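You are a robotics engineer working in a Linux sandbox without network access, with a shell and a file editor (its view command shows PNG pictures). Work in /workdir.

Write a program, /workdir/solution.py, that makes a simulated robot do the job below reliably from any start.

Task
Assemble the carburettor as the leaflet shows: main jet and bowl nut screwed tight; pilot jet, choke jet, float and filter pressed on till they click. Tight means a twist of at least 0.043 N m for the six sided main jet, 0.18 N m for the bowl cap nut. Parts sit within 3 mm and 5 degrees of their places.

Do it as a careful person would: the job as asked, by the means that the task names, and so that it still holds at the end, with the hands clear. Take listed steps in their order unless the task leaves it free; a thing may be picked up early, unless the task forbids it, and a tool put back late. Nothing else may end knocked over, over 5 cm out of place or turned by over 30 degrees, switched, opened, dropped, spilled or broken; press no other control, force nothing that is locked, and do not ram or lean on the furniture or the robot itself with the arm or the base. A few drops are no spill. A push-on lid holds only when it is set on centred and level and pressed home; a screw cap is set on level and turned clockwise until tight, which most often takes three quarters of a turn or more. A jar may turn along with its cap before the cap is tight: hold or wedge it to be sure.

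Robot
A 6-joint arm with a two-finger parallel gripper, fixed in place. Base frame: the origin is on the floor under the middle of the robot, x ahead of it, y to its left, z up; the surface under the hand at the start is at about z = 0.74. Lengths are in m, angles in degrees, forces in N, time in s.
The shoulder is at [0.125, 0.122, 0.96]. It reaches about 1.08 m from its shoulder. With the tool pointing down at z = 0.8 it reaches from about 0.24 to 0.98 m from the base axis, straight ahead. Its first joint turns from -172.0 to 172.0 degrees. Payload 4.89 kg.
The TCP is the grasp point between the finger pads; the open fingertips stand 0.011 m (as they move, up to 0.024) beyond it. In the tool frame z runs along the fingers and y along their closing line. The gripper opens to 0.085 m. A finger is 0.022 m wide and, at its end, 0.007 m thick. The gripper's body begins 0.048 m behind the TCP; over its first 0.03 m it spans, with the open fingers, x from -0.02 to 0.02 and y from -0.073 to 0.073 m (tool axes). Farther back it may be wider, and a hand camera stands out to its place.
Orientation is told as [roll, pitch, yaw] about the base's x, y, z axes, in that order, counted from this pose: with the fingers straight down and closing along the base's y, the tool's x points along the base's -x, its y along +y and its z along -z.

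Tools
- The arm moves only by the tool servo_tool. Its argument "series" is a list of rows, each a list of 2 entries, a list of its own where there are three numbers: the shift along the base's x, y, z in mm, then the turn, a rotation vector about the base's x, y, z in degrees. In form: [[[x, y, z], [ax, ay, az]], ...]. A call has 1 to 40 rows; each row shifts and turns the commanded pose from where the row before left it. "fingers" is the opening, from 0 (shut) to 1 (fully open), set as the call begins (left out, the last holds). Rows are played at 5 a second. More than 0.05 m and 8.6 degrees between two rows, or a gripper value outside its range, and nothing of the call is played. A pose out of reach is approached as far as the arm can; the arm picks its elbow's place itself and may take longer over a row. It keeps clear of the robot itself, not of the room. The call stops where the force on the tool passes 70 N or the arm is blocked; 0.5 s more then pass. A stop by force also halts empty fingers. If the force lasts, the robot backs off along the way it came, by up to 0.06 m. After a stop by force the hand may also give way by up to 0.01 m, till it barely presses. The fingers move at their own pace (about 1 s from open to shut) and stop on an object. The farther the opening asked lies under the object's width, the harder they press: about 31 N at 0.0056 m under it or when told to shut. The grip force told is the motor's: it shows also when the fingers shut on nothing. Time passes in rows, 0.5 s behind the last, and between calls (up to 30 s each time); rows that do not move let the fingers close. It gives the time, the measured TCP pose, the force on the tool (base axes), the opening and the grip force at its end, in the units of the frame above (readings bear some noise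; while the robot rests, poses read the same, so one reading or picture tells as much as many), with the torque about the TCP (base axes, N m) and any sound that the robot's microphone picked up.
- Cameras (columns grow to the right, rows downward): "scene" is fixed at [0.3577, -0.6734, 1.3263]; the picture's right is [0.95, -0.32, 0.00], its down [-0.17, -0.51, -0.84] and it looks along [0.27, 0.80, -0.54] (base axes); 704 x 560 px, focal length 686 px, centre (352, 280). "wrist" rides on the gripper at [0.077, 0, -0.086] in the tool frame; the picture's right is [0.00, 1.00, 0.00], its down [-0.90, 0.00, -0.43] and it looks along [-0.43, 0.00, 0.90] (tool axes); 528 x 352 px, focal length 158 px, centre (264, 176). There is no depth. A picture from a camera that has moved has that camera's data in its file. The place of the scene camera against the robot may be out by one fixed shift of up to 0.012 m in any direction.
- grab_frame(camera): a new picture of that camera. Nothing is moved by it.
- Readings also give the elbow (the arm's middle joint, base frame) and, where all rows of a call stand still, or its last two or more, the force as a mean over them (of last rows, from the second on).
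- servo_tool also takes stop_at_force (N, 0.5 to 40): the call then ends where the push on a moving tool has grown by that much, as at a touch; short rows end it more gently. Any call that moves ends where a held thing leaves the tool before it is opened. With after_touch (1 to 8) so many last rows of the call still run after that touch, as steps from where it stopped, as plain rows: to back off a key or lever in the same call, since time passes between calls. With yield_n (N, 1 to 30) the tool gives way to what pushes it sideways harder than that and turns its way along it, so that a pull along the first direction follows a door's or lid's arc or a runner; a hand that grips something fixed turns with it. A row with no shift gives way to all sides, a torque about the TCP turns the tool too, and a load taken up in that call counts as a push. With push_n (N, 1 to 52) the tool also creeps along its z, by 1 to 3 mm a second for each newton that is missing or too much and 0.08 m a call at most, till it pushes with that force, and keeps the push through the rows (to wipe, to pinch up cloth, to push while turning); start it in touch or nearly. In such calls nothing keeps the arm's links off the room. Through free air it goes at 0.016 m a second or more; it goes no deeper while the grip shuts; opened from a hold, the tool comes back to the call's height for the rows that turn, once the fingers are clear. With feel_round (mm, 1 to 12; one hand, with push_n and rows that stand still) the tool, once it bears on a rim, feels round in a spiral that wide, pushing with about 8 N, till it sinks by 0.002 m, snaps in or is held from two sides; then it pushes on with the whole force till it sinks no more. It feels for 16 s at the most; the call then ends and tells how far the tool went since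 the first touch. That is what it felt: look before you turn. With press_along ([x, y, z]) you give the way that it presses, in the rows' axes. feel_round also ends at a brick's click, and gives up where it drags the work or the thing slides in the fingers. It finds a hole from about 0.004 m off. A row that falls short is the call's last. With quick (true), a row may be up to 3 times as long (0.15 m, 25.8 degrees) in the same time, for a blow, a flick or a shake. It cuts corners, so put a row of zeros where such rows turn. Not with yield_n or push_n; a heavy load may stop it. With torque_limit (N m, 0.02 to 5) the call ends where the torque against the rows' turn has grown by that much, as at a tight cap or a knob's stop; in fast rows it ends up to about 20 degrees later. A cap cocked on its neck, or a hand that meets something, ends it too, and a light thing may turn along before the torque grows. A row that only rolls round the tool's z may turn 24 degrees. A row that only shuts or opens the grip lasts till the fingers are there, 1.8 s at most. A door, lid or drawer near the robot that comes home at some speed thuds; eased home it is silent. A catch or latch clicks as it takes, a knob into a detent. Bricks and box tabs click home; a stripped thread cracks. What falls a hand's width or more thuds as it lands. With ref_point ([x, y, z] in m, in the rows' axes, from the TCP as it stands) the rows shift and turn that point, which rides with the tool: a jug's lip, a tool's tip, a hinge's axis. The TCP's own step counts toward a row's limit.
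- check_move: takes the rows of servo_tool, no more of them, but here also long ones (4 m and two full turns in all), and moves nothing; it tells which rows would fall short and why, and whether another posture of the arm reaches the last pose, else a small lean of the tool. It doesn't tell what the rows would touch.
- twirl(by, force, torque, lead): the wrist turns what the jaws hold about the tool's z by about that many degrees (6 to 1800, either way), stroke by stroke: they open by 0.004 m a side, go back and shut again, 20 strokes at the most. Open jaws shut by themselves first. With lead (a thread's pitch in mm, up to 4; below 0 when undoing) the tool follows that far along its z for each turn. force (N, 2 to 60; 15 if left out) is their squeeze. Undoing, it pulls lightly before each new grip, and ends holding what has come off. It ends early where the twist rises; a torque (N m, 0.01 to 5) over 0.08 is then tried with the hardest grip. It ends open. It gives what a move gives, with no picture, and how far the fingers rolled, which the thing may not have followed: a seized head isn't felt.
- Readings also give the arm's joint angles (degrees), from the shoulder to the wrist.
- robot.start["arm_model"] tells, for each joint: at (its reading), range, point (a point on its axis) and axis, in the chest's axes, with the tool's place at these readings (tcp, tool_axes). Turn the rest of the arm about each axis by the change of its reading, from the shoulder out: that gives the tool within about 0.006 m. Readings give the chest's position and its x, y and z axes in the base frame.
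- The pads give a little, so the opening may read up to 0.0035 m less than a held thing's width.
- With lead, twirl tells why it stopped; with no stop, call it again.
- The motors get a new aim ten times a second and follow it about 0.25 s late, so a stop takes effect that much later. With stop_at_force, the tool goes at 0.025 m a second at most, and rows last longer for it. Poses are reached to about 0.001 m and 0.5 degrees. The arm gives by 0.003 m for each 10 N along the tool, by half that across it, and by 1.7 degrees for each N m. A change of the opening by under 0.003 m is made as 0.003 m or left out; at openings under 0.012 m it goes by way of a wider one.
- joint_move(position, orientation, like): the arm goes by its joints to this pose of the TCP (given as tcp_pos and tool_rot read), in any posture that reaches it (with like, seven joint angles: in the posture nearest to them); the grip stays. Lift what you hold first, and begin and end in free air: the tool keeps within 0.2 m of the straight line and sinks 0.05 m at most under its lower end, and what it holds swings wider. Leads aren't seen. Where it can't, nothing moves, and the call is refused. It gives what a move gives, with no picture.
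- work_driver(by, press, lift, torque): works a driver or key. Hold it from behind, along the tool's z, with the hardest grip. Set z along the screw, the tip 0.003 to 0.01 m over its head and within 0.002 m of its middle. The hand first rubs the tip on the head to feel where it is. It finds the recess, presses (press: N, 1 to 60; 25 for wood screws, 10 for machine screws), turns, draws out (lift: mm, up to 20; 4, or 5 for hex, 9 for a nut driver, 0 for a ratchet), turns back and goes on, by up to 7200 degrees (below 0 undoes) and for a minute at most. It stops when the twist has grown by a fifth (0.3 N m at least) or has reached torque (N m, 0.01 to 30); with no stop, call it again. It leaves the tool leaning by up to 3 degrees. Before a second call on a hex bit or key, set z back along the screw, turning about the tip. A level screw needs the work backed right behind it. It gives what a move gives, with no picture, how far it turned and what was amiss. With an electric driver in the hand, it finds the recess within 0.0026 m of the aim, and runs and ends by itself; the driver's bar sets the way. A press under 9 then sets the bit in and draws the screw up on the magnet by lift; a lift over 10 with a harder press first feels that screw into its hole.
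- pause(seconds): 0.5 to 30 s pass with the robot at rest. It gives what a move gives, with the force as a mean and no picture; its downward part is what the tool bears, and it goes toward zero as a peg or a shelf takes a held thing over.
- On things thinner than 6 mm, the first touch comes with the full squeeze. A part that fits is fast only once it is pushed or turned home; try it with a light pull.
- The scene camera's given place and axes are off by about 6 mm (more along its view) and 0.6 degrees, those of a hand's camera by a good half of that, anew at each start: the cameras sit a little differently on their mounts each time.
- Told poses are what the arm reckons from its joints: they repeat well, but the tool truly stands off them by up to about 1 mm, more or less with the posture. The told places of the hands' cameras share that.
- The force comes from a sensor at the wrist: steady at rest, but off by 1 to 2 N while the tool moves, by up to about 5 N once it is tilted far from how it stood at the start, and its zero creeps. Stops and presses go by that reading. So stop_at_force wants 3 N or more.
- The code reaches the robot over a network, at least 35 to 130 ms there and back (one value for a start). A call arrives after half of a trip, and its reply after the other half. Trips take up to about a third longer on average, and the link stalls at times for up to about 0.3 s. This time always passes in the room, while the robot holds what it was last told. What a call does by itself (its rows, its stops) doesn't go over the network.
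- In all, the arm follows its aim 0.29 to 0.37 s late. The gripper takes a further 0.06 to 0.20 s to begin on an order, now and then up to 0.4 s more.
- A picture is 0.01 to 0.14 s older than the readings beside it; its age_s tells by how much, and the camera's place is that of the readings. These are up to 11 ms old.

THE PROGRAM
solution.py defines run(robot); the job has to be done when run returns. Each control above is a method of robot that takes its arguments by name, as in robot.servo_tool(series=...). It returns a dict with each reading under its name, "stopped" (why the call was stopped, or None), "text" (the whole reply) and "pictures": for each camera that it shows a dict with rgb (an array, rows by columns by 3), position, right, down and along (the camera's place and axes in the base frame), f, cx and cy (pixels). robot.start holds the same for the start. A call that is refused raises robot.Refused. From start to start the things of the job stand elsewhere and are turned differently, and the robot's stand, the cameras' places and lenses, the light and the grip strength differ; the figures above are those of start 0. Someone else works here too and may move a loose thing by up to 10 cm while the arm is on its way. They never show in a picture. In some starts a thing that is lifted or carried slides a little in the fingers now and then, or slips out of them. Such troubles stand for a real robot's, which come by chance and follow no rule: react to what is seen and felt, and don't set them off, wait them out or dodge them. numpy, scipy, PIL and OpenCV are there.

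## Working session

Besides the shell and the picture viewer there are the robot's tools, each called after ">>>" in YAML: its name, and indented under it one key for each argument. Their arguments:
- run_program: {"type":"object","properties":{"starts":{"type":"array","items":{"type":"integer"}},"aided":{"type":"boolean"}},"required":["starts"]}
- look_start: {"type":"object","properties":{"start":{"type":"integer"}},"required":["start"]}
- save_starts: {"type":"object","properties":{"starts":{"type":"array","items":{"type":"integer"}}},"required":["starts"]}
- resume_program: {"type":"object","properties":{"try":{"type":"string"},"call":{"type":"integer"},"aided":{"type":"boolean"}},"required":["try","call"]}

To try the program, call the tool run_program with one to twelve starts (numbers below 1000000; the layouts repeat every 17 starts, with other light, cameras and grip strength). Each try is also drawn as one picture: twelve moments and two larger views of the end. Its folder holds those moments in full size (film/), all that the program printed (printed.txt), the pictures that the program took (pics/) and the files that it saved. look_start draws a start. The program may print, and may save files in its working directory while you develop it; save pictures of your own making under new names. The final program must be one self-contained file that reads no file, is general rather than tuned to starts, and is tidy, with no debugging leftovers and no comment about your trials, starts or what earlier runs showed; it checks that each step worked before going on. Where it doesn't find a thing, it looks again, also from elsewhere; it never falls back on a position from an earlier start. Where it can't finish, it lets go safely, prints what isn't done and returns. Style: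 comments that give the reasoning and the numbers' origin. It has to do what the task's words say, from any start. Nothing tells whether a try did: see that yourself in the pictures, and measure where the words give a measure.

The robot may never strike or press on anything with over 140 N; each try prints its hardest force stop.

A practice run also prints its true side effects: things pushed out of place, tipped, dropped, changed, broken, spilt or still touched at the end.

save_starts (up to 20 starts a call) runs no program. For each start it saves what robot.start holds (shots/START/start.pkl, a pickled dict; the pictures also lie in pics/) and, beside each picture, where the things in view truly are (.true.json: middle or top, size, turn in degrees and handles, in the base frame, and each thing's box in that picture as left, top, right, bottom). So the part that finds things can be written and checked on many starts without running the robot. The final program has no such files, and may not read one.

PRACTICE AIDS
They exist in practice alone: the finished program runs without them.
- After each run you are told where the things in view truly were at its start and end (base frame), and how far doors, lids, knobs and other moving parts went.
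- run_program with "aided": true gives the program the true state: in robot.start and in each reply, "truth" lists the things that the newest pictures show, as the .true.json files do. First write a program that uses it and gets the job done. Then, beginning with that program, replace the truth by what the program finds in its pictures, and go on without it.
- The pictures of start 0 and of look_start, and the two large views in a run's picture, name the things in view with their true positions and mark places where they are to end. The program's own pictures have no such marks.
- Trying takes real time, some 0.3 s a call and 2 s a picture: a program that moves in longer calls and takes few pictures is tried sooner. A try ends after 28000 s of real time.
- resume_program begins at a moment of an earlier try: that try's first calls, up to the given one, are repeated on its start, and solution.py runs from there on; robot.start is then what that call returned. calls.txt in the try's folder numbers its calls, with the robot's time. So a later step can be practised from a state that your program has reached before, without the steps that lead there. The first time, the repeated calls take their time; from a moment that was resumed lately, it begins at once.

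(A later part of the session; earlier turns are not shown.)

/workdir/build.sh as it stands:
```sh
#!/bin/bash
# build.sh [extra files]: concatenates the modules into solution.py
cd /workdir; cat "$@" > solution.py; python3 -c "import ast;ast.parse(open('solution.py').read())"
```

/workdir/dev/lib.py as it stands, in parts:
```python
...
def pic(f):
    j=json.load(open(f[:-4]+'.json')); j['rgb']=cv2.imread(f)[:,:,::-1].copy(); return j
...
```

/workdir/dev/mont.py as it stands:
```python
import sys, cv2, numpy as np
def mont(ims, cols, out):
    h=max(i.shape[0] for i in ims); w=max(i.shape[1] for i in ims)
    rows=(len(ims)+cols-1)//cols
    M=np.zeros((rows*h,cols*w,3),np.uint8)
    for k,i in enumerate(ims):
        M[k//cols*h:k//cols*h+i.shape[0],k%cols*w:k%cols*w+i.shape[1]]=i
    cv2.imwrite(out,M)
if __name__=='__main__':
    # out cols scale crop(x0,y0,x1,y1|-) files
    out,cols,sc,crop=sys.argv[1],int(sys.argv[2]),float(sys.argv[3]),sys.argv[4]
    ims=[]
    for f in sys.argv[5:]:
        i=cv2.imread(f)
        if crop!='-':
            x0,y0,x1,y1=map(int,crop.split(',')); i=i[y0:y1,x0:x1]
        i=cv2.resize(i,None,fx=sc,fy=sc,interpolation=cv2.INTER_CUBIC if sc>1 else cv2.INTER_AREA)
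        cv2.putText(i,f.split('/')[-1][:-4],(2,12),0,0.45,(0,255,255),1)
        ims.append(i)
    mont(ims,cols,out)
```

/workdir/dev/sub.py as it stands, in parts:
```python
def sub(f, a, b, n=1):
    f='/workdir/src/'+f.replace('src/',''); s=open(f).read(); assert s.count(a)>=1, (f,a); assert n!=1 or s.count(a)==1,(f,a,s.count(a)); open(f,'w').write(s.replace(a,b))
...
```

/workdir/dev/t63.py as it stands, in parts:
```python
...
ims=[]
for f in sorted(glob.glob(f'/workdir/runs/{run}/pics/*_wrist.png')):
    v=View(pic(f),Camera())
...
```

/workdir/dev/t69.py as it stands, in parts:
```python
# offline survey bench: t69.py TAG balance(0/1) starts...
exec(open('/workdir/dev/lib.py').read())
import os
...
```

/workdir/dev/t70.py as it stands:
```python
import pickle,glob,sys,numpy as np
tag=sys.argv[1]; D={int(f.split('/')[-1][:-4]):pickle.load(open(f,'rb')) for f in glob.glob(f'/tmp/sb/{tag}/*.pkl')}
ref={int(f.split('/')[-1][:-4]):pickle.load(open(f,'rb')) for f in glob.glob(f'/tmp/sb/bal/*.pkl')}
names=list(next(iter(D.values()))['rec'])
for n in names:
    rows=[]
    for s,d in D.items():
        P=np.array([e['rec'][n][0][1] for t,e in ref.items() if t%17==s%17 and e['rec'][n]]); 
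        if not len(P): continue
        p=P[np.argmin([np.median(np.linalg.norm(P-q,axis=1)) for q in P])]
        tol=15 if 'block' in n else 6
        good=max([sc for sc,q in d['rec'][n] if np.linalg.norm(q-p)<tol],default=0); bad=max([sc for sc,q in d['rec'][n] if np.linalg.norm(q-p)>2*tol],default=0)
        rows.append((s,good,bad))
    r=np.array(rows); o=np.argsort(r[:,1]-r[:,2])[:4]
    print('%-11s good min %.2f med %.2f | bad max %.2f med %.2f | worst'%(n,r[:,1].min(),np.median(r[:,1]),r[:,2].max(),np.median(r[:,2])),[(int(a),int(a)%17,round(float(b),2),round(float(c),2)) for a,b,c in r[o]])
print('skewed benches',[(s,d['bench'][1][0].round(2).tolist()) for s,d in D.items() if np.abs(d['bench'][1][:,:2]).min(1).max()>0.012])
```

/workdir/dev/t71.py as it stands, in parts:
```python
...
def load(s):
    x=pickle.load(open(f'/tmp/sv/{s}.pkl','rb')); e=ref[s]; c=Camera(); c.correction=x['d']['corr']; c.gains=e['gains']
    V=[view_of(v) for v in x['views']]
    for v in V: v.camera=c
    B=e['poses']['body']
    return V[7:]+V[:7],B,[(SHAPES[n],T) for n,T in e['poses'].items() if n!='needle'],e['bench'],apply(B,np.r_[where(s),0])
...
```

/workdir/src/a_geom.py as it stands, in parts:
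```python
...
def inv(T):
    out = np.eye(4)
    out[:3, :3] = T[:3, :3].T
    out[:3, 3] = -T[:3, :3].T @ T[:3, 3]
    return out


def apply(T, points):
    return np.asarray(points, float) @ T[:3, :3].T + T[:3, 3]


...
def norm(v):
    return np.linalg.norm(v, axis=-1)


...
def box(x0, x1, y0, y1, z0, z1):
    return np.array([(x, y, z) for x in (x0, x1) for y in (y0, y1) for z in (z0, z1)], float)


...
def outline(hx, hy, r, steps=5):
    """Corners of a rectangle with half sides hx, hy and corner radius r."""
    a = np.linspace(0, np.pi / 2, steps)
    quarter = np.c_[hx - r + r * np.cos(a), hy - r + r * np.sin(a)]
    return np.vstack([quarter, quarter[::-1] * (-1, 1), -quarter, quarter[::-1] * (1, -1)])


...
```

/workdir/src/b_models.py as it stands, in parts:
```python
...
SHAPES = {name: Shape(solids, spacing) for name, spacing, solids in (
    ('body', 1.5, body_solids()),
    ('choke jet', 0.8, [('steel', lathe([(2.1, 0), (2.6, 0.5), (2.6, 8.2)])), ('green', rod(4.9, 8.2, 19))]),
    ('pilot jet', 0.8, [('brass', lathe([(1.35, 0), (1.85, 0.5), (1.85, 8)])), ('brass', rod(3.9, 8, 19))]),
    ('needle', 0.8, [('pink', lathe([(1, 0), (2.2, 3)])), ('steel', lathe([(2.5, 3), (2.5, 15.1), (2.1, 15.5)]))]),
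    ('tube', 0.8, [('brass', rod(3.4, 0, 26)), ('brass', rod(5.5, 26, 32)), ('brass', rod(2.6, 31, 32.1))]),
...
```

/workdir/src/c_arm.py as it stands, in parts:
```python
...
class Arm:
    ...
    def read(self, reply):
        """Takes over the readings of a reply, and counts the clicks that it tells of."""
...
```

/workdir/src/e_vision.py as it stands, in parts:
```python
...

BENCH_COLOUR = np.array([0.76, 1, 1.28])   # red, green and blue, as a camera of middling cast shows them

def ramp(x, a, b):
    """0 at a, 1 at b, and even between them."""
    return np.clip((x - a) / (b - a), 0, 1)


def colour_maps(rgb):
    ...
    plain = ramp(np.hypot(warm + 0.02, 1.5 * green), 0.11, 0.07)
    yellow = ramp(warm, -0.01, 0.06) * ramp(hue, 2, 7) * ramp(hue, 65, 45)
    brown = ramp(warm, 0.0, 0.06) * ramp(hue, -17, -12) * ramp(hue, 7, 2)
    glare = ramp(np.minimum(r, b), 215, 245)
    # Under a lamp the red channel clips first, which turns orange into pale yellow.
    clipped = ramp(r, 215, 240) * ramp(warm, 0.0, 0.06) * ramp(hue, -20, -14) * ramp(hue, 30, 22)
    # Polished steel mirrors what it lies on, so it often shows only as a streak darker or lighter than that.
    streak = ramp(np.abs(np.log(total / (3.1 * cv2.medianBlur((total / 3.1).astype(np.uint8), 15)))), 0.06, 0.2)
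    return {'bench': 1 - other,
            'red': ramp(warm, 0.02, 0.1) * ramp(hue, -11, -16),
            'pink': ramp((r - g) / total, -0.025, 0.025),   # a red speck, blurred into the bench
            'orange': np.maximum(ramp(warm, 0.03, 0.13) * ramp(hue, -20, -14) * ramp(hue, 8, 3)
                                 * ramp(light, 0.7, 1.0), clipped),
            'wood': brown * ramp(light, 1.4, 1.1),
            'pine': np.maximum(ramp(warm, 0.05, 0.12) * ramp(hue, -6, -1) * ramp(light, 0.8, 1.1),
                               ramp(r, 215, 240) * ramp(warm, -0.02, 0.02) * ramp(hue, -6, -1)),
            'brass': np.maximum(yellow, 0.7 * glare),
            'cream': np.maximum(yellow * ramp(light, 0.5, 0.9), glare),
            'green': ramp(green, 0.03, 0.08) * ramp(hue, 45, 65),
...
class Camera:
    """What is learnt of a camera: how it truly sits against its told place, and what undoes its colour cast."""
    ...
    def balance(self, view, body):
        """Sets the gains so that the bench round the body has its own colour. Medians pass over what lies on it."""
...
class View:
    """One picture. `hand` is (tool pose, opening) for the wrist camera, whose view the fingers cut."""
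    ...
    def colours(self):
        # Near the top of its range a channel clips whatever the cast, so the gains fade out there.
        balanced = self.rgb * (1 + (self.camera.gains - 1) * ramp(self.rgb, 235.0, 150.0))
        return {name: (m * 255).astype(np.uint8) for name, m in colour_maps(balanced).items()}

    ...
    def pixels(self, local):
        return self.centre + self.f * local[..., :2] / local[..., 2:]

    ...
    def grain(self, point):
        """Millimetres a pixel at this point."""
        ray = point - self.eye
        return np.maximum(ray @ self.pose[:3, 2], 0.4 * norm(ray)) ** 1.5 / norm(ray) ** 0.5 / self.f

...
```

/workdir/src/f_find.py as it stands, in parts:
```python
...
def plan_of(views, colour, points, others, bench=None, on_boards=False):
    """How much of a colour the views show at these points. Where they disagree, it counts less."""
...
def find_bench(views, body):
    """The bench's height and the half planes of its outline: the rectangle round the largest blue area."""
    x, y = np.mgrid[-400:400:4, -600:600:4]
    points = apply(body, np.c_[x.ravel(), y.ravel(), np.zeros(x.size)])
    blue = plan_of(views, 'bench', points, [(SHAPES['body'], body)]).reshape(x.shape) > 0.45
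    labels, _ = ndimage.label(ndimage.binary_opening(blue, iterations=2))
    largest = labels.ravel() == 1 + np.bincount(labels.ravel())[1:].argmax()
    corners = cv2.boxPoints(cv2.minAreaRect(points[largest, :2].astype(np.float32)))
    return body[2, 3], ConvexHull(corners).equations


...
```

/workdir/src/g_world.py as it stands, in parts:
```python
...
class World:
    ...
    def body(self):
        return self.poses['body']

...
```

View /workdir/v/n.png

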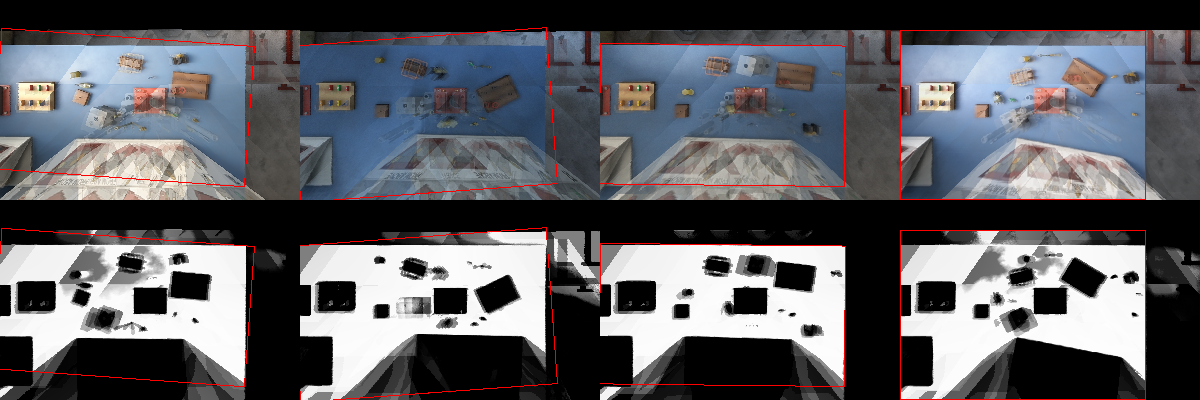

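```bash
cd /workdir && cat > dev/t79.py <<'E'
src=open('/workdir/dev/t71.py').read().split("if __name__")[0]; exec(src)
def cm(rgb):
    r, g, b = cv2.GaussianBlur(rgb.astype(np.float32), (0, 0), 0.6).transpose(2, 0, 1)
    warm=(r-b)/(r+g+b+20)
    return {t:ramp(warm,-t+0.015,-t-0.015) for t in (0.08,0.095,0.11,0.125)}
colour_maps=cm
for s in map(int,sys.argv[1:]):
    V,B,others,bench,P=load(s); V=V[:9]
    x, y = np.mgrid[-400:400:4, -600:600:4]; points = apply(B, np.c_[x.ravel(), y.ravel(), np.zeros(x.size)]); out=[]
    for t in (0.08,0.095,0.11,0.125):
        blue = plan_of(V, t, points, [(SHAPES['body'], B)]).reshape(x.shape) > 0.45
        labels, _ = ndimage.label(ndimage.binary_opening(blue, iterations=2))
        m = labels == 1 + np.bincount(labels.ravel())[1:].argmax()
        out+=[x[m].min(),x[m].max(),y[m].min(),y[m].max()]
    print(s,*out,flush=True)
E
export OMP_NUM_THREADS=1 OPENBLAS_NUM_THREADS=1; S=($(ls /tmp/sv | sed 's/.pkl//' | sort -n)); time (python3 dev/t79.py ${S[@]:0:50} > /tmp/b1.txt & python3 dev/t79.py ${S[@]:50} > /tmp/b2.txt; wait); python3 - <<'E'
import numpy as np
R=np.vstack([np.loadtxt('/tmp/b1.txt'),np.loadtxt('/tmp/b2.txt')]).astype(int)
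for k in range(4):
    A=R[:,1+4*k:5+4*k]; print(k,np.percentile(A,[0,5,50,95,100],axis=0).astype(int).T.tolist())
    print('   ',[(int(s),a.tolist()) for s,a in zip(R[:,0],A) if abs(a[0]+220)>9 or abs(a[3]-378)>9 or a[1]<250 or a[2]>-560])
E
```

```text
0 [[-240, -224, -220, -220, -220], [332, 340, 396, 396, 396], [-600, -600, -600, -600, -600], [376, 380, 380, 380, 384]]
    [(26, [-240, 396, -600, 384])]
1 [[-224, -224, -220, -220, -220], [328, 339, 396, 396, 396], [-600, -600, -600, -600, -600], [376, 380, 380, 380, 380]]
    []
2 [[-224, -220, -220, -216, -216], [284, 335, 396, 396, 396], [-600, -600, -600, -600, -600], [376, 376, 380, 380, 380]]
    []
3 [[-224, -220, -220, -216, -216], [224, 303, 396, 396, 396], [-600, -600, -600, -597, -444], [376, 376, 380, 380, 380]]
    [(7, [-216, 224, -600, 380]), (21, [-216, 268, -524, 380]), (45, [-220, 352, -444, 380])]
real	0m40.554s
user	1m17.728s
sys	0m1.743s
```

```bash
cd /workdir && cat > /tmp/e.py <<'E'
import sys; sys.path.insert(0,'/workdir/dev')
from sub import sub
sub('src/e_vision.py','''    return {'bench': 1 - other,
''','''    return {'bench': 1 - other,
            'blue': ramp(warm, -0.085, -0.115),             # surely bench: the floor is bluish in the shade
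''')
sub('src/f_find.py',"""    blue = plan_of(views, 'bench', points, [(SHAPES['body'], body)]).reshape(x.shape) > 0.45""","""    blue = plan_of(views, 'blue', points, [(SHAPES['body'], body)]).reshape(x.shape) > 0.45""")
E
python3 /tmp/e.py; export OMP_NUM_THREADS=1 OPENBLAS_NUM_THREADS=1; A="26 20 19 110 152 123 128"; B="1010 101 21 105 45 0 100"
time ( BC=[0.785,1,1.245] python3 dev/t69.py warm 1 $A & BC=[0.785,1,1.245] python3 dev/t69.py warm 1 $B; wait)
python3 dev/t70.py warm | cut -c1-105
```

```text
fuse block  good min 0.33 med 0.47 | bad max 0.12 med 0.06 | worst [(26, 9, 0.33, 0.09), (128, 9, 0.34, 0
jet block   good min 0.54 med 0.64 | bad max 0.19 med 0.15 | worst [(152, 16, 0.54, 0.17), (101, 16, 0.57
bowl        good min 0.57 med 0.67 | bad max 0.20 med 0.10 | worst [(100, 15, 0.66, 0.2), (19, 2, 0.57, 0
peg block   good min 0.52 med 0.66 | bad max 0.34 med 0.28 | worst [(20, 3, 0.52, 0.31), (26, 9, 0.58, 0.
gasket      good min 0.41 med 0.62 | bad max 0.32 med 0.16 | worst [(100, 15, 0.44, 0.24), (0, 0, 0.49, 0
float       good min 0.44 med 0.57 | bad max 0.24 med 0.19 | worst [(101, 16, 0.44, 0.19), (1010, 7, 0.51
filter      good min 0.52 med 0.63 | bad max 0.30 med 0.25 | worst [(20, 3, 0.52, 0.27), (105, 3, 0.58, 0
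washer      good min 0.61 med 0.69 | bad max 0.20 med 0.00 | worst [(26, 9, 0.69, 0.2), (101, 16, 0.61, 0
nut         good min 0.58 med 0.67 | bad max 0.23 med 0.16 | worst [(20, 3, 0.58, 0.15), (26, 9, 0.66, 0.
choke jet   good min 0.53 med 0.63 | bad max 0.17 med 0.00 | worst [(26, 9, 0.56, 0.17), (128, 9, 0.53, 0
tube        good min 0.51 med 0.63 | bad max 0.25 med 0.12 | worst [(26, 9, 0.56, 0.24), (20, 3, 0.63, 0.
pilot jet   good min 0.51 med 0.63 | bad max 0.59 med 0.47 | worst [(101, 16, 0.51, 0.5), (128, 9, 0.58, 
main jet    good min 0.53 med 0.63 | bad max 0.60 med 0.53 | worst [(105, 3, 0.53, 0.5), (110, 8, 0.64, 0
needle      good min 0.29 med 0.53 | bad max 0.27 med 0.18 | worst [(128, 9, 0.29, 0.18), (110, 8, 0.34, 
skewed benches [(100, [-0.98, -0.2, 401.35])]
real	3m4.128s
user	5m50.296s
sys	0m5.180s
```

```bash
cd /workdir && cat > /tmp/e.py <<'E'
import sys; sys.path.insert(0,'/workdir/dev')
from sub import sub
sub('src/e_vision.py',"np.array([0.76, 1, 1.28])   # red, green and blue, as a camera of middling cast shows them","np.array([0.785, 1, 1.245])   # red, green and blue, in the light in which the colours part best")
sub('src/e_vision.py',"ramp(warm, -0.085, -0.115),  ","ramp(warm, -0.075, -0.105),  ")
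sub('src/f_find.py','''    """The bench's height and the half planes of its outline: the rectangle round the largest blue area."""
''','''    """The bench's height and the half planes of its outline.

    That is the rectangle round the largest blue area, along the axes of the body, which is bolted on squarely.
    """
''')
sub('src/f_find.py','''    largest = labels.ravel() == 1 + np.bincount(labels.ravel())[1:].argmax()
    corners = cv2.boxPoints(cv2.minAreaRect(points[largest, :2].astype(np.float32)))
    return body[2, 3], ConvexHull(corners).equations
''','''    largest = labels == 1 + np.bincount(labels.ravel())[1:].argmax()
    corners = apply(body, box(x[largest].min(), x[largest].max(), y[largest].min(), y[largest].max(), 0, 0))
    return body[2, 3], ConvexHull(corners[:, :2]).equations
''')
E
python3 /tmp/e.py; cat > dev/t79.py <<'E'
src=open('/workdir/dev/t71.py').read().split("if __name__")[0]; exec(src)
for s in map(int,sys.argv[1:]):
    V,B,others,bench,P=load(s); V=V[:9]; V[0].camera.balance(V[8],B); o=find_bench(V,B)[1]
    d={tuple((B[:2,:2].T@e[:2]).round().astype(int)):-(e[:2]@B[:2,3]+e[2]) for e in o}
    print(s,-d[-1,0],d[1,0],-d[0,-1],d[0,1],flush=True)
E
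export OMP_NUM_THREADS=1 OPENBLAS_NUM_THREADS=1; S=($(ls /tmp/sv | sed 's/.pkl//' | sort -n)); time (python3 dev/t79.py ${S[@]:0:50} > /tmp/b1.txt & python3 dev/t79.py ${S[@]:50} > /tmp/b2.txt; wait); python3 - <<'E'
import numpy as np
R=np.vstack([np.loadtxt('/tmp/b1.txt'),np.loadtxt('/tmp/b2.txt')]).round().astype(int)
print(len(R),np.percentile(R[:,1:],[0,5,50,95,100],axis=0).astype(int).T.tolist())
E
cat runs/061_start1007/calls.txt | wc -l; head -3 runs/061_start1007/calls.txt | cut -c1-200
```

```text
99 [[-224, -224, -220, -216, -216], [320, 336, 396, 396, 396], [-600, -600, -600, -600, -600], [376, 376, 380, 380, 380]]
471
1 6.3 s servo_tool
2 6.4 s grab_frame
3 11.2 s servo_tool
real	0m38.813s
user	1m7.940s
sys	0m1.174s
```

```bash
cd /workdir && cat > dev/t80.py <<'E'
exec(open('/workdir/dev/lib.py').read())
rows=[]
for run,P in (('061_start1007',(650,60,822)),('061_start1013',(650,-90,822))):
    P=np.array(P,float); ims=[]
    for f in sorted(glob.glob(f'/workdir/runs/{run}/pics/*_wrist.png')):
        v=View(pic(f),Camera()); q=apply(inv(v.pose),P[None])
        if q[0,2]<20: continue
        u=v.pixels(q)[0]
        if norm(u-v.centre)>25 or q[0,2]>200 or int(f.split('/')[-1][:3])<100: continue
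        g=v.grain(P); r=int(52/g); lo=np.clip(u-r,0,None).astype(int); hi=np.minimum(u+r,v.size).astype(int)
        if v.colours['orange'][lo[1]:hi[1],lo[0]:hi[0]].mean()<3: continue
        im=cv2.resize(v.rgb[lo[1]:hi[1],lo[0]:hi[0],::-1],(340,340),interpolation=cv2.INTER_CUBIC)
        cv2.putText(im,f.split('/')[-1][:3]+' %.1f'%g,(2,12),0,0.45,(0,255,255),1); ims.append(im)
    while len(ims)<4: ims.append(np.zeros((340,340,3),np.uint8))
    rows.append(np.hstack(ims[:4]))
cv2.imwrite('/workdir/v/n.png',np.vstack(rows))
E
python3 dev/t80.py
```

```text
(no output)
```

View /workdir/v/n.png

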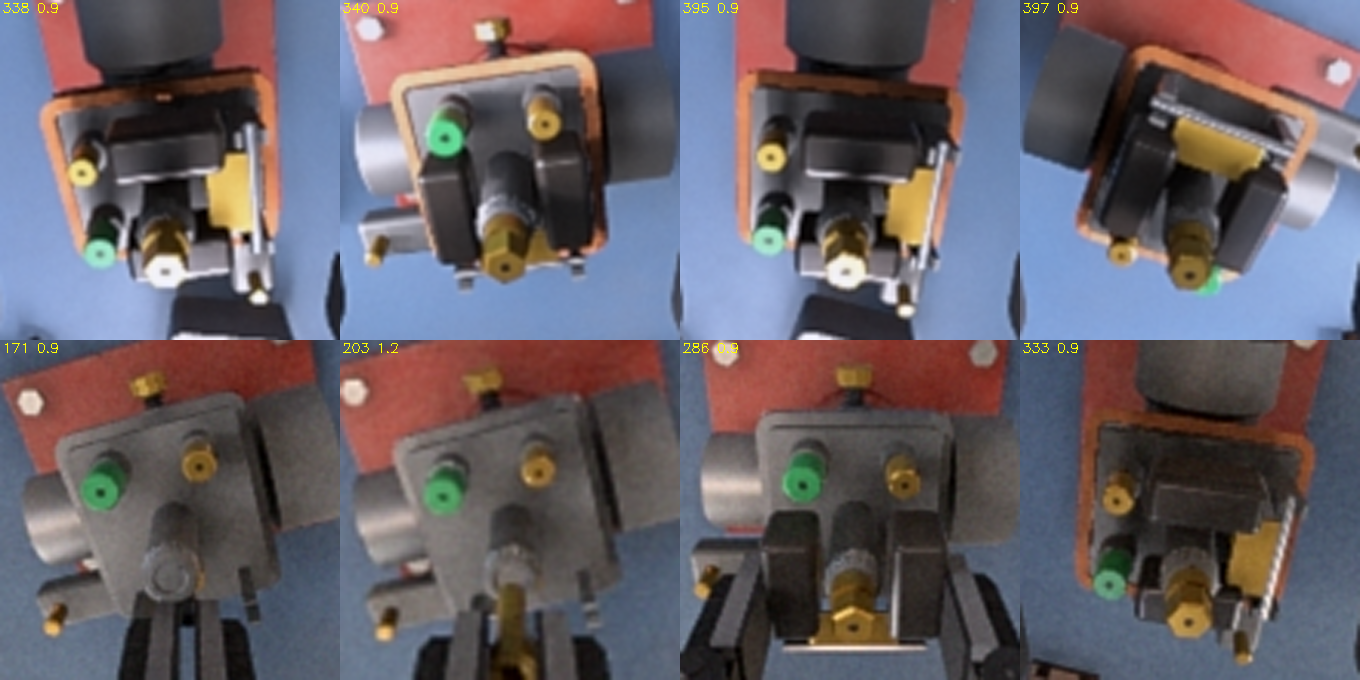

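```bash
cd /workdir && ./build.sh src/[a-j]_*.py && cat src/[a-i]_*.py | grep -v '# DEV$' | awk 'length>120'
```

```text
(no output)
```

>>> run_program:
  starts: [1010,164,165,166,167,168,169,170,178,179,180,228]
  aided: true

```text
start 1010: the program ran to its end; ended at 1080 s after 430 calls; force stops 0; side effects: none; picture: runs/063_start1010/film.png
truly, at the start (base frame, m): emulsion tube middle [0.612, 0.033, 0.756], turned -22.0 degrees; bowl gasket middle [0.621, -0.232, 0.755], turned -109.0 degrees; drilled float bowl middle [0.764, -0.23, 0.756], turned 2.0 degrees; fibre washer middle [0.764, 0.066, 0.758], turned -64.0 degrees; pilot jet middle [0.82, 0.041, 0.744], turned 71.0 degrees; choke jet middle [0.601, -0.012, 0.745], turned -141.0 degrees; six sided main jet middle [0.841, 0.004, 0.744], turned 115.0 degrees; twin float middle [0.637, -0.136, 0.749], turned 45.0 degrees; bowl cap nut middle [0.59, -0.365, 0.751], turned -26.0 degrees; fuel filter middle [0.832, -0.1, 0.751], turned 141.0 degrees; jet block middle [0.722, 0.095, 0.748], turned -64.0 degrees
truly, at the end (base frame, m): bowl gasket middle [0.75, -0.09, 0.821], turned -90.0 degrees; drilled float bowl middle [0.75, -0.09, 0.837], turned 90.0 degrees; bowl cap nut middle [0.75, -0.09, 0.866], turned -27.0 degrees; fuel filter middle [0.776, -0.14, 0.84], turned -82.0 degrees; ribbed board middle [0.621, -0.232, 0.747], turned -109.0 degrees; carburettor leaflet middle [0.983, -0.014, 0.873], turned -91.0 degrees; peg block middle [0.79, -0.36, 0.748], turned -90.0 degrees; jet block middle [0.722, 0.095, 0.748], turned -64.0 degrees; slotted block middle [0.73, -0.535, 0.748], turned -90.0 degrees
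The carburettor is assembled.

start 164: the program ran to its end; ended at 895 s after 376 calls; force stops 0; side effects: none; picture: runs/063_start164/film.png
truly, at the start (base frame, m): emulsion tube middle [0.708, 0.109, 0.756], turned -74.0 degrees; bowl gasket middle [0.678, -0.147, 0.755], turned -70.0 degrees; drilled float bowl middle [0.8, -0.148, 0.756], turned 60.0 degrees; fibre washer middle [0.7, 0.169, 0.758], turned -114.0 degrees; pilot jet middle [0.656, 0.053, 0.744], turned -21.0 degrees; choke jet middle [0.646, 0.091, 0.745], turned -87.0 degrees; six sided main jet middle [0.599, -0.127, 0.744], turned -63.0 degrees; twin float middle [0.872, 0.297, 0.749], turned -161.0 degrees; bowl cap nut middle [0.583, -0.003, 0.751], turned -116.0 degrees; fuel filter middle [0.866, -0.019, 0.751], turned 71.0 degrees; jet block middle [0.696, 0.22, 0.748], turned -114.0 degrees
truly, at the end (base frame, m): bowl gasket middle [0.75, 0.01, 0.821], turned -90.0 degrees; drilled float bowl middle [0.75, 0.01, 0.837], turned 90.0 degrees; fibre washer middle [0.75, 0.01, 0.854], turned -118.0 degrees; bowl cap nut middle [0.75, 0.01, 0.866], turned -152.0 degrees; fuel filter middle [0.776, -0.04, 0.84], turned -61.0 degrees; ribbed board middle [0.678, -0.147, 0.747], turned -70.0 degrees; carburettor leaflet middle [1.009, -0.058, 0.873], turned -88.0 degrees; peg block middle [0.79, -0.26, 0.748], turned -90.0 degrees; jet block middle [0.696, 0.22, 0.748], turned -114.0 degrees
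The carburettor is assembled.

start 165: the program ran to its end; ended at 972 s after 397 calls; force stops 0; side effects: none; picture: runs/063_start165/film.png
truly, at the start (base frame, m): float needle middle [0.655, -0.014, 0.748], turned 41.0 degrees; emulsion tube middle [0.658, -0.165, 0.756], turned 153.0 degrees; bowl gasket middle [0.538, -0.287, 0.755], turned -111.0 degrees; drilled float bowl middle [0.543, -0.413, 0.756], turned 85.0 degrees; fibre washer middle [0.51, -0.037, 0.758], turned -92.0 degrees; pilot jet middle [0.412, 0.107, 0.744], turned -79.0 degrees; choke jet middle [0.64, -0.045, 0.745], turned -166.0 degrees; six sided main jet middle [0.559, 0.111, 0.744], turned 27.0 degrees; twin float middle [0.655, -0.306, 0.749], turned 172.0 degrees; bowl cap nut middle [0.454, -0.287, 0.751], turned 54.0 degrees; fuel filter middle [0.456, -0.123, 0.751], turned -61.0 degrees; jet block middle [0.487, 0.009, 0.748], turned -92.0 degrees
truly, at the end (base frame, m): bowl gasket middle [0.6, -0.14, 0.821], turned -90.0 degrees; drilled float bowl middle [0.6, -0.14, 0.837], turned 91.0 degrees; bowl cap nut middle [0.6, -0.14, 0.866], turned 76.0 degrees; fuel filter middle [0.626, -0.19, 0.84], turned -60.0 degrees; ribbed board middle [0.538, -0.287, 0.747], turned -111.0 degrees; carburettor leaflet middle [0.875, -0.194, 0.873], turned -78.0 degrees; peg block middle [0.64, -0.41, 0.748], turned -90.0 degrees; jet block middle [0.487, 0.009, 0.748], turned -92.0 degrees; fifteen amp fuse middle [0.607, -0.54, 0.759], turned -90.0 degrees; ten amp fuse middle [0.553, -0.54, 0.759], turned -90.0 degrees; twenty amp fuse middle [0.607, -0.57, 0.759], turned -90.0 degrees; thirty amp fuse middle [0.553, -0.57, 0.759], turned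 -90.0 degrees; slotted block middle [0.58, -0.585, 0.748], turned -90.0 degrees; fifteen amp fuse middle [0.607, -0.6, 0.759], turned -90.0 degrees; ten amp fuse middle [0.553, -0.6, 0.759], turned -90.0 degrees
washer: it slipped out of the fingers
The carburettor is assembled.

start 166: the program ran to its end; ended at 1040 s after 400 calls; force stops 0; side effects: none; picture: runs/063_start166/film.png
truly, at the start (base frame, m): emulsion tube middle [0.688, -0.072, 0.756], turned -28.0 degrees; bowl gasket middle [0.349, -0.375, 0.755], turned -145.0 degrees; drilled float bowl middle [0.452, -0.264, 0.756], turned 30.0 degrees; fibre washer middle [0.572, -0.238, 0.758], turned -142.0 degrees; pilot jet middle [0.693, -0.302, 0.744], turned 70.0 degrees; choke jet middle [0.652, -0.318, 0.745], turned -122.0 degrees; six sided main jet middle [0.49, -0.357, 0.75], turned 135.0 degrees; twin float middle [0.778, -0.296, 0.749], turned -136.0 degrees; bowl cap nut middle [0.341, -0.531, 0.751], turned -49.0 degrees; fuel filter middle [0.491, -0.464, 0.751], turned 150.0 degrees; ribbed board middle [0.349, -0.375, 0.747], turned -145.0 degrees; jet block middle [0.592, -0.191, 0.748], turned -142.0 degrees; carburettor leaflet middle [0.674, -0.591, 0.873], turned -137.0 degrees; peg block middle [0.375, -0.601, 0.748], turned -135.0 degrees
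truly, at the end (base frame, m): bowl gasket middle [0.537, -0.382, 0.821], turned -135.0 degrees; drilled float bowl middle [0.537, -0.382, 0.837], turned 45.0 degrees; bowl cap nut middle [0.537, -0.382, 0.866], turned -63.0 degrees; fuel filter middle [0.52, -0.436, 0.84], turned -162.0 degrees; carburettor leaflet middle [0.674, -0.591, 0.873], turned -137.0 degrees; ribbed board middle [0.349, -0.375, 0.747], turned -145.0 degrees; peg block middle [0.375, -0.601, 0.748], turned -135.0 degrees; jet block middle [0.592, -0.191, 0.748], turned -142.0 degrees; fifteen amp fuse middle [0.26, -0.67, 0.759], turned -135.0 degrees; ten amp fuse middle [0.221, -0.631, 0.759], turned -135.0 degrees; twenty amp fuse middle [0.238, -0.691, 0.759], turned -135.0 degrees; thirty amp fuse middle [0.2, -0.653, 0.759], turned -135.0 degrees; slotted block middle [0.209, -0.682, 0.748], turned -135.0 degrees; fifteen amp fuse middle [0.217, -0.712, 0.759], turned -135.0 degrees
The carburettor is assembled.

start 167: the program ran to its end; ended at 1020 s after 423 calls; force stops 0; side effects: none; picture: runs/063_start167/film.png
truly, at the start (base frame, m): float needle middle [0.447, -0.125, 0.748], turned 154.0 degrees; emulsion tube middle [0.699, 0.185, 0.756], turned -124.0 degrees; bowl gasket middle [0.52, -0.233, 0.755], turned -69.0 degrees; drilled float bowl middle [0.668, 0.067, 0.756], turned -66.0 degrees; fibre washer middle [0.505, -0.04, 0.758], turned -106.0 degrees; pilot jet middle [0.59, 0.084, 0.744], turned 173.0 degrees; choke jet middle [0.485, -0.138, 0.745], turned 142.0 degrees; six sided main jet middle [0.595, -0.194, 0.744], turned 79.0 degrees; twin float middle [0.558, 0.144, 0.749], turned 175.0 degrees; bowl cap nut middle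 [0.496, -0.37, 0.751], turned 83.0 degrees; fuel filter middle [0.611, -0.404, 0.751], turned -4.0 degrees; ribbed board middle [0.52, -0.233, 0.747], turned -69.0 degrees; ten amp fuse middle [0.553, -0.49, 0.759], turned -90.0 degrees; peg block middle [0.64, -0.36, 0.748], turned -90.0 degrees; jet block middle [0.494, 0.011, 0.748], turned -106.0 degrees; thirty amp fuse middle [0.553, -0.52, 0.759], turned -90.0 degrees
truly, at the end (base frame, m): bowl gasket middle [0.6, -0.089, 0.821], turned -90.0 degrees; drilled float bowl middle [0.6, -0.089, 0.837], turned -90.0 degrees; bowl cap nut middle [0.6, -0.09, 0.866], turned 77.0 degrees; fuel filter middle [0.626, -0.14, 0.84], turned -87.0 degrees; ribbed board middle [0.52, -0.233, 0.747], turned -69.0 degrees; carburettor leaflet middle [0.855, -0.163, 0.873], turned -81.0 degrees; peg block middle [0.64, -0.36, 0.748], turned -90.0 degrees; jet block middle [0.494, 0.011, 0.748], turned -106.0 degrees; fifteen amp fuse middle [0.607, -0.49, 0.759], turned -90.0 degrees; ten amp fuse middle [0.553, -0.49, 0.759], turned -90.0 degrees; twenty amp fuse middle [0.607, -0.52, 0.759], turned -90.0 degrees; thirty amp fuse middle [0.553, -0.52, 0.759], turned -90.0 degrees; slotted block middle [0.58, -0.535, 0.748], turned -90.0 degrees; fifteen amp fuse middle [0.607, -0.55, 0.759], turned -90.0 degrees
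tube: it slipped out of the fingers
tube: it is not felt in its place
The carburettor is assembled.

start 168: the program ran to its end; ended at 939 s after 393 calls; force stops 0; side effects: none; picture: runs/063_start168/film.png
truly, at the start (base frame, m): float needle middle [0.637, 0.29, 0.748], turned -33.0 degrees; emulsion tube middle [0.508, -0.019, 0.756], turned 170.0 degrees; bowl gasket middle [0.527, -0.16, 0.755], turned -83.0 degrees; drilled float bowl middle [0.623, -0.116, 0.756], turned -62.0 degrees; fibre washer middle [0.54, 0.116, 0.758], turned -90.0 degrees; pilot jet middle [0.523, 0.041, 0.744], turned -90.0 degrees; choke jet middle [0.414, -0.022, 0.745], turned 158.0 degrees; six sided main jet middle [0.477, -0.035, 0.744], turned 174.0 degrees; twin float middle [0.659, 0.133, 0.749], turned 148.0 degrees; bowl cap nut middle [0.51, -0.339, 0.751], turned -72.0 degrees; fuel filter middle [0.706, -0.037, 0.751], turned 102.0 degrees; jet block middle [0.515, 0.161, 0.748], turned -90.0 degrees
truly, at the end (base frame, m): bowl gasket middle [0.6, 0.01, 0.821], turned -90.0 degrees; drilled float bowl middle [0.6, 0.01, 0.837], turned -90.0 degrees; bowl cap nut middle [0.6, 0.01, 0.866], turned -32.0 degrees; fuel filter middle [0.626, -0.04, 0.84], turned -61.0 degrees; ribbed board middle [0.527, -0.16, 0.747], turned -83.0 degrees; carburettor leaflet middle [0.852, 0.061, 0.873], turned -89.0 degrees; peg block middle [0.64, -0.26, 0.748], turned -90.0 degrees; jet block middle [0.515, 0.161, 0.748], turned -90.0 degrees; fifteen amp fuse middle [0.607, -0.39, 0.759], turned -90.0 degrees; ten amp fuse middle [0.553, -0.39, 0.759], turned -90.0 degrees; twenty amp fuse middle [0.607, -0.42, 0.759], turned -90.0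 degrees; thirty amp fuse middle [0.553, -0.42, 0.759], turned -90.0 degrees; slotted block middle [0.58, -0.435, 0.748], turned -90.0 degrees; fifteen amp fuse middle [0.607, -0.45, 0.759], turned -90.0 degrees; ten amp fuse middle [0.553, -0.45, 0.759], turned -90.0 degrees
The carburettor is assembled.

start 169: the program ran to its end; ended at 1052 s after 444 calls; force stops 0; side effects: none; picture: runs/063_start169/film.png
truly, at the start (base frame, m): float needle middle [0.624, 0.286, 0.748], turned -100.0 degrees; emulsion tube middle [0.638, -0.005, 0.756], turned -116.0 degrees; bowl gasket middle [0.608, -0.194, 0.755], turned -94.0 degrees; drilled float bowl middle [0.755, -0.205, 0.756], turned 157.0 degrees; fibre washer middle [0.685, 0.112, 0.758], turned -83.0 degrees; pilot jet middle [0.805, 0.009, 0.744], turned 2.0 degrees; choke jet middle [0.75, 0.244, 0.745], turned -8.0 degrees; six sided main jet middle [0.757, 0.162, 0.744], turned 79.0 degrees; twin float middle [0.581, 0.028, 0.749], turned 76.0 degrees; bowl cap nut middle [0.575, -0.08, 0.751], turned 65.0 degrees; fuel filter middle [0.651, -0.301, 0.751], turned 62.0 degrees; ribbed board middle [0.608, -0.194, 0.747], turned -94.0 degrees; ten amp fuse middle [0.653, -0.44, 0.759], turned -90.0 degrees; thirty amp fuse middle [0.653, -0.47, 0.759], turned -90.0 degrees; peg block middle [0.74, -0.31, 0.748], turned -90.0 degrees
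truly, at the end (base frame, m): bowl gasket middle [0.7, -0.04, 0.821], turned -90.0 degrees; drilled float bowl middle [0.7, -0.04, 0.837], turned -90.0 degrees; bowl cap nut middle [0.7, -0.04, 0.866], turned 29.0 degrees; fuel filter middle [0.726, -0.09, 0.84], turned -73.0 degrees; ribbed board middle [0.608, -0.194, 0.747], turned -94.0 degrees; carburettor leaflet middle [0.966, -0.077, 0.873], turned -90.0 degrees; peg block middle [0.74, -0.31, 0.748], turned -90.0 degrees; jet block middle [0.655, 0.154, 0.748], turned -83.0 degrees; fifteen amp fuse middle [0.707, -0.44, 0.759], turned -90.0 degrees; ten amp fuse middle [0.653, -0.44, 0.759], turned -90.0 degrees; twenty amp fuse middle [0.707, -0.47, 0.759], turned -90.0 degrees; thirty amp fuse middle [0.653, -0.47, 0.759], turned -90.0 degrees; slotted block middle [0.68, -0.485, 0.748], turned -90.0 degrees; fifteen amp fuse middle [0.707, -0.5, 0.759], turned -90.0 degrees; ten amp fuse middle [0.653, -0.5, 0.759], turned -90.0 degrees
The carburettor is assembled.

start 170: the program ran to its end; ended at 1085 s after 434 calls; force stops 0; side effects: none; picture: runs/063_start170/film.png
truly, at the start (base frame, m): float needle middle [0.62, -0.171, 0.748], turned 69.0 degrees; emulsion tube middle [0.758, -0.099, 0.756], turned -44.0 degrees; bowl gasket middle [0.638, -0.254, 0.755], turned -113.0 degrees; drilled float bowl middle [0.547, -0.055, 0.756], turned 2.0 degrees; fibre washer middle [0.637, 0.098, 0.758], turned -92.0 degrees; pilot jet middle [0.654, -0.159, 0.744], turned -40.0 degrees; choke jet middle [0.608, -0.018, 0.745], turned -142.0 degrees; six sided main jet middle [0.716, 0.134, 0.744], turned -11.0 degrees; twin float middle [0.74, 0.241, 0.749],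 turned 53.0 degrees; bowl cap nut middle [0.725, -0.173, 0.751], turned -139.0 degrees; fuel filter middle [0.623, -0.069, 0.751], turned -137.0 degrees; ribbed board middle [0.638, -0.254, 0.747], turned -113.0 degrees; peg block middle [0.74, -0.31, 0.748], turned -90.0 degrees
truly, at the end (base frame, m): bowl gasket middle [0.7, -0.04, 0.821], turned -90.0 degrees; drilled float bowl middle [0.7, -0.039, 0.837], turned -90.0 degrees; fibre washer middle [0.7, -0.039, 0.854], turned -106.0 degrees; bowl cap nut middle [0.7, -0.04, 0.866], turned -154.0 degrees; fuel filter middle [0.726, -0.09, 0.84], turned -70.0 degrees; carburettor leaflet middle [0.904, 0.051, 0.873], turned -91.0 degrees; ribbed board middle [0.638, -0.254, 0.747], turned -113.0 degrees; peg block middle [0.74, -0.31, 0.748], turned -90.0 degrees; jet block middle [0.614, 0.144, 0.748], turned -92.0 degrees
bowl: it slipped out of the fingers
The carburettor is assembled.

start 178: the program ran to its end; ended at 1050 s after 420 calls; force stops 0; side effects: none; picture: runs/063_start178/film.png
truly, at the start (base frame, m): emulsion tube middle [0.702, 0.057, 0.756], turned -37.0 degrees; bowl gasket middle [0.647, -0.185, 0.755], turned -100.0 degrees; drilled float bowl middle [0.773, -0.303, 0.756], turned 99.0 degrees; fibre washer middle [0.547, 0.07, 0.758], turned -75.0 degrees; pilot jet middle [0.681, 0.211, 0.744], turned 85.0 degrees; choke jet middle [0.522, -0.158, 0.745], turned 151.0 degrees; six sided main jet middle [0.704, -0.043, 0.744], turned 67.0 degrees; twin float middle [0.627, 0.119, 0.749], turned 88.0 degrees; bowl cap nut middle [0.579, -0.306, 0.751], turned 130.0 degrees; fuel filter middle [0.412, -0.123, 0.751], turned 15.0 degrees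; jet block middle [0.512, 0.108, 0.748], turned -75.0 degrees
truly, at the end (base frame, m): bowl gasket middle [0.6, -0.04, 0.821], turned -90.0 degrees; drilled float bowl middle [0.6, -0.04, 0.837], turned 90.0 degrees; bowl cap nut middle [0.6, -0.04, 0.866], turned 151.0 degrees; fuel filter middle [0.626, -0.09, 0.84], turned -93.0 degrees; ribbed board middle [0.647, -0.185, 0.747], turned -100.0 degrees; peg block middle [0.64, -0.31, 0.748], turned -90.0 degrees; carburettor leaflet middle [0.88, 0.016, 0.873], turned -99.0 degrees; jet block middle [0.512, 0.108, 0.748], turned -75.0 degrees; fifteen amp fuse middle [0.607, -0.44, 0.759], turned -90.0 degrees; ten amp fuse middle [0.553, -0.44, 0.759], turned -90.0 degrees; twenty amp fuse middle [0.607, -0.47, 0.759], turned -90.0 degrees; slotted block middle [0.58, -0.485, 0.748], turned -90.0 degrees
The carburettor is assembled.

start 179: the program ran to its end; ended at 989 s after 422 calls; force stops 0; side effects: none; picture: runs/063_start179/film.png
truly, at the start (base frame, m): emulsion tube middle [0.52, -0.043, 0.756], turned 52.0 degrees; bowl gasket middle [0.606, -0.153, 0.755], turned -76.0 degrees; drilled float bowl middle [0.765, -0.163, 0.756], turned 115.0 degrees; fibre washer middle [0.606, 0.037, 0.758], turned -121.0 degrees; pilot jet middle [0.604, 0.209, 0.744], turned -66.0 degrees; choke jet middle [0.699, -0.188, 0.745], turned 61.0 degrees; six sided main jet middle [0.753, 0.293, 0.744], turned 84.0 degrees; twin float middle [0.604, 0.273, 0.749], turned 106.0 degrees; bowl cap nut middle [0.535, -0.135, 0.751], turned -116.0 degrees; fuel filter middle [0.69, -0.247, 0.751], turned -152.0 degrees; jet block middle [0.608, 0.089, 0.748], turned -121.0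 degrees
truly, at the end (base frame, m): bowl gasket middle [0.7, -0.04, 0.821], turned -90.0 degrees; drilled float bowl middle [0.7, -0.04, 0.837], turned 90.0 degrees; bowl cap nut middle [0.7, -0.04, 0.866], turned -90.0 degrees; fuel filter middle [0.726, -0.09, 0.84], turned -59.0 degrees; ribbed board middle [0.606, -0.153, 0.747], turned -76.0 degrees; peg block middle [0.74, -0.31, 0.748], turned -90.0 degrees; carburettor leaflet middle [0.98, 0.016, 0.873], turned -101.0 degrees; jet block middle [0.608, 0.089, 0.748], turned -121.0 degrees
bowl: it lies askew
The carburettor is assembled.

start 180: the program ran to its end; ended at 1178 s after 493 calls; force stops 0; side effects: none; picture: runs/063_start180/film.png
truly, at the start (base frame, m): emulsion tube middle [0.592, -0.031, 0.756], turned 61.0 degrees; bowl gasket middle [0.59, -0.279, 0.755], turned -101.0 degrees; drilled float bowl middle [0.495, -0.051, 0.756], turned 28.0 degrees; fibre washer middle [0.702, 0.069, 0.758], turned -56.0 degrees; pilot jet middle [0.573, -0.071, 0.744], turned -107.0 degrees; choke jet middle [0.737, -0.084, 0.745], turned -61.0 degrees; six sided main jet middle [0.563, -0.156, 0.744], turned -28.0 degrees; twin float middle [0.525, 0.227, 0.749], turned -156.0 degrees; bowl cap nut middle [0.659, -0.293, 0.751], turned 81.0 degrees; fuel filter middle [0.457, -0.136, 0.751], turned -173.0 degrees; ribbed board middle [0.59, -0.279, 0.747], turned -101.0 degrees; peg block middle [0.69, -0.36, 0.748], turned -90.0 degrees; ten amp fuse middle [0.603, -0.49, 0.759], turned -90.0 degrees; fifteen amp fuse middle [0.657, -0.49, 0.759], turned -90.0 degrees
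truly, at the end (base frame, m): bowl gasket middle [0.65, -0.09, 0.821], turned -90.0 degrees; drilled float bowl middle [0.65, -0.09, 0.837], turned 90.0 degrees; bowl cap nut middle [0.65, -0.09, 0.866], turned 91.0 degrees; fuel filter middle [0.676, -0.14, 0.84], turned -60.0 degrees; ribbed board middle [0.59, -0.279, 0.747], turned -101.0 degrees; peg block middle [0.69, -0.36, 0.748], turned -90.0 degrees; carburettor leaflet middle [0.92, 0.0, 0.873], turned -92.0 degrees; jet block middle [0.656, 0.092, 0.748], turned -56.0 degrees; fifteen amp fuse middle [0.657, -0.49, 0.759], turned -90.0 degrees; ten amp fuse middle [0.603, -0.49, 0.759], turned -90.0 degrees; twenty amp fuse middle [0.657, -0.52, 0.759], turned -90.0 degrees; slotted block middle [0.63, -0.535, 0.748], turned -90.0 degrees
washer: it slipped out of the fingers
washer: the fingers did not close on it
washer: the fingers did not close on it
The carburettor is assembled.

start 228: the program ran to its end; ended at 1035 s after 394 calls; force stops 0; side effects: none; picture: runs/063_start228/film.png
truly, at the start (base frame, m): emulsion tube middle [0.612, 0.034, 0.756], turned -22.0 degrees; bowl gasket middle [0.621, -0.232, 0.755], turned -109.0 degrees; drilled float bowl middle [0.764, -0.23, 0.756], turned 2.0 degrees; fibre washer middle [0.764, 0.066, 0.758], turned -64.0 degrees; pilot jet middle [0.82, 0.042, 0.744], turned 71.0 degrees; choke jet middle [0.601, -0.012, 0.745], turned -141.0 degrees; six sided main jet middle [0.841, 0.004, 0.744], turned 115.0 degrees; twin float middle [0.637, -0.136, 0.749], turned 45.0 degrees; bowl cap nut middle [0.59, -0.364, 0.751], turned -26.0 degrees; fuel filter middle [0.832, -0.099, 0.751], turned 141.0 degrees;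 jet block middle [0.722, 0.096, 0.748], turned -64.0 degrees
truly, at the end (base frame, m): bowl gasket middle [0.75, -0.089, 0.821], turned -90.0 degrees; drilled float bowl middle [0.75, -0.09, 0.837], turned 90.0 degrees; bowl cap nut middle [0.75, -0.09, 0.866], turned -29.0 degrees; fuel filter middle [0.776, -0.14, 0.84], turned -92.0 degrees; ribbed board middle [0.621, -0.232, 0.747], turned -109.0 degrees; carburettor leaflet middle [0.983, -0.014, 0.873], turned -91.0 degrees; peg block middle [0.79, -0.36, 0.748], turned -90.0 degrees; jet block middle [0.722, 0.096, 0.748], turned -64.0 degrees; fifteen amp fuse middle [0.757, -0.49, 0.759], turned -90.0 degrees; ten amp fuse middle [0.703, -0.49, 0.759], turned -90.0 degrees; twenty amp fuse middle [0.757, -0.52, 0.759], turned -90.0 degrees; slotted block middle [0.73, -0.535, 0.748], turned -90.0 degrees; fifteen amp fuse middle [0.757, -0.55, 0.759], turned -90.0 degrees
The carburettor is assembled.
```

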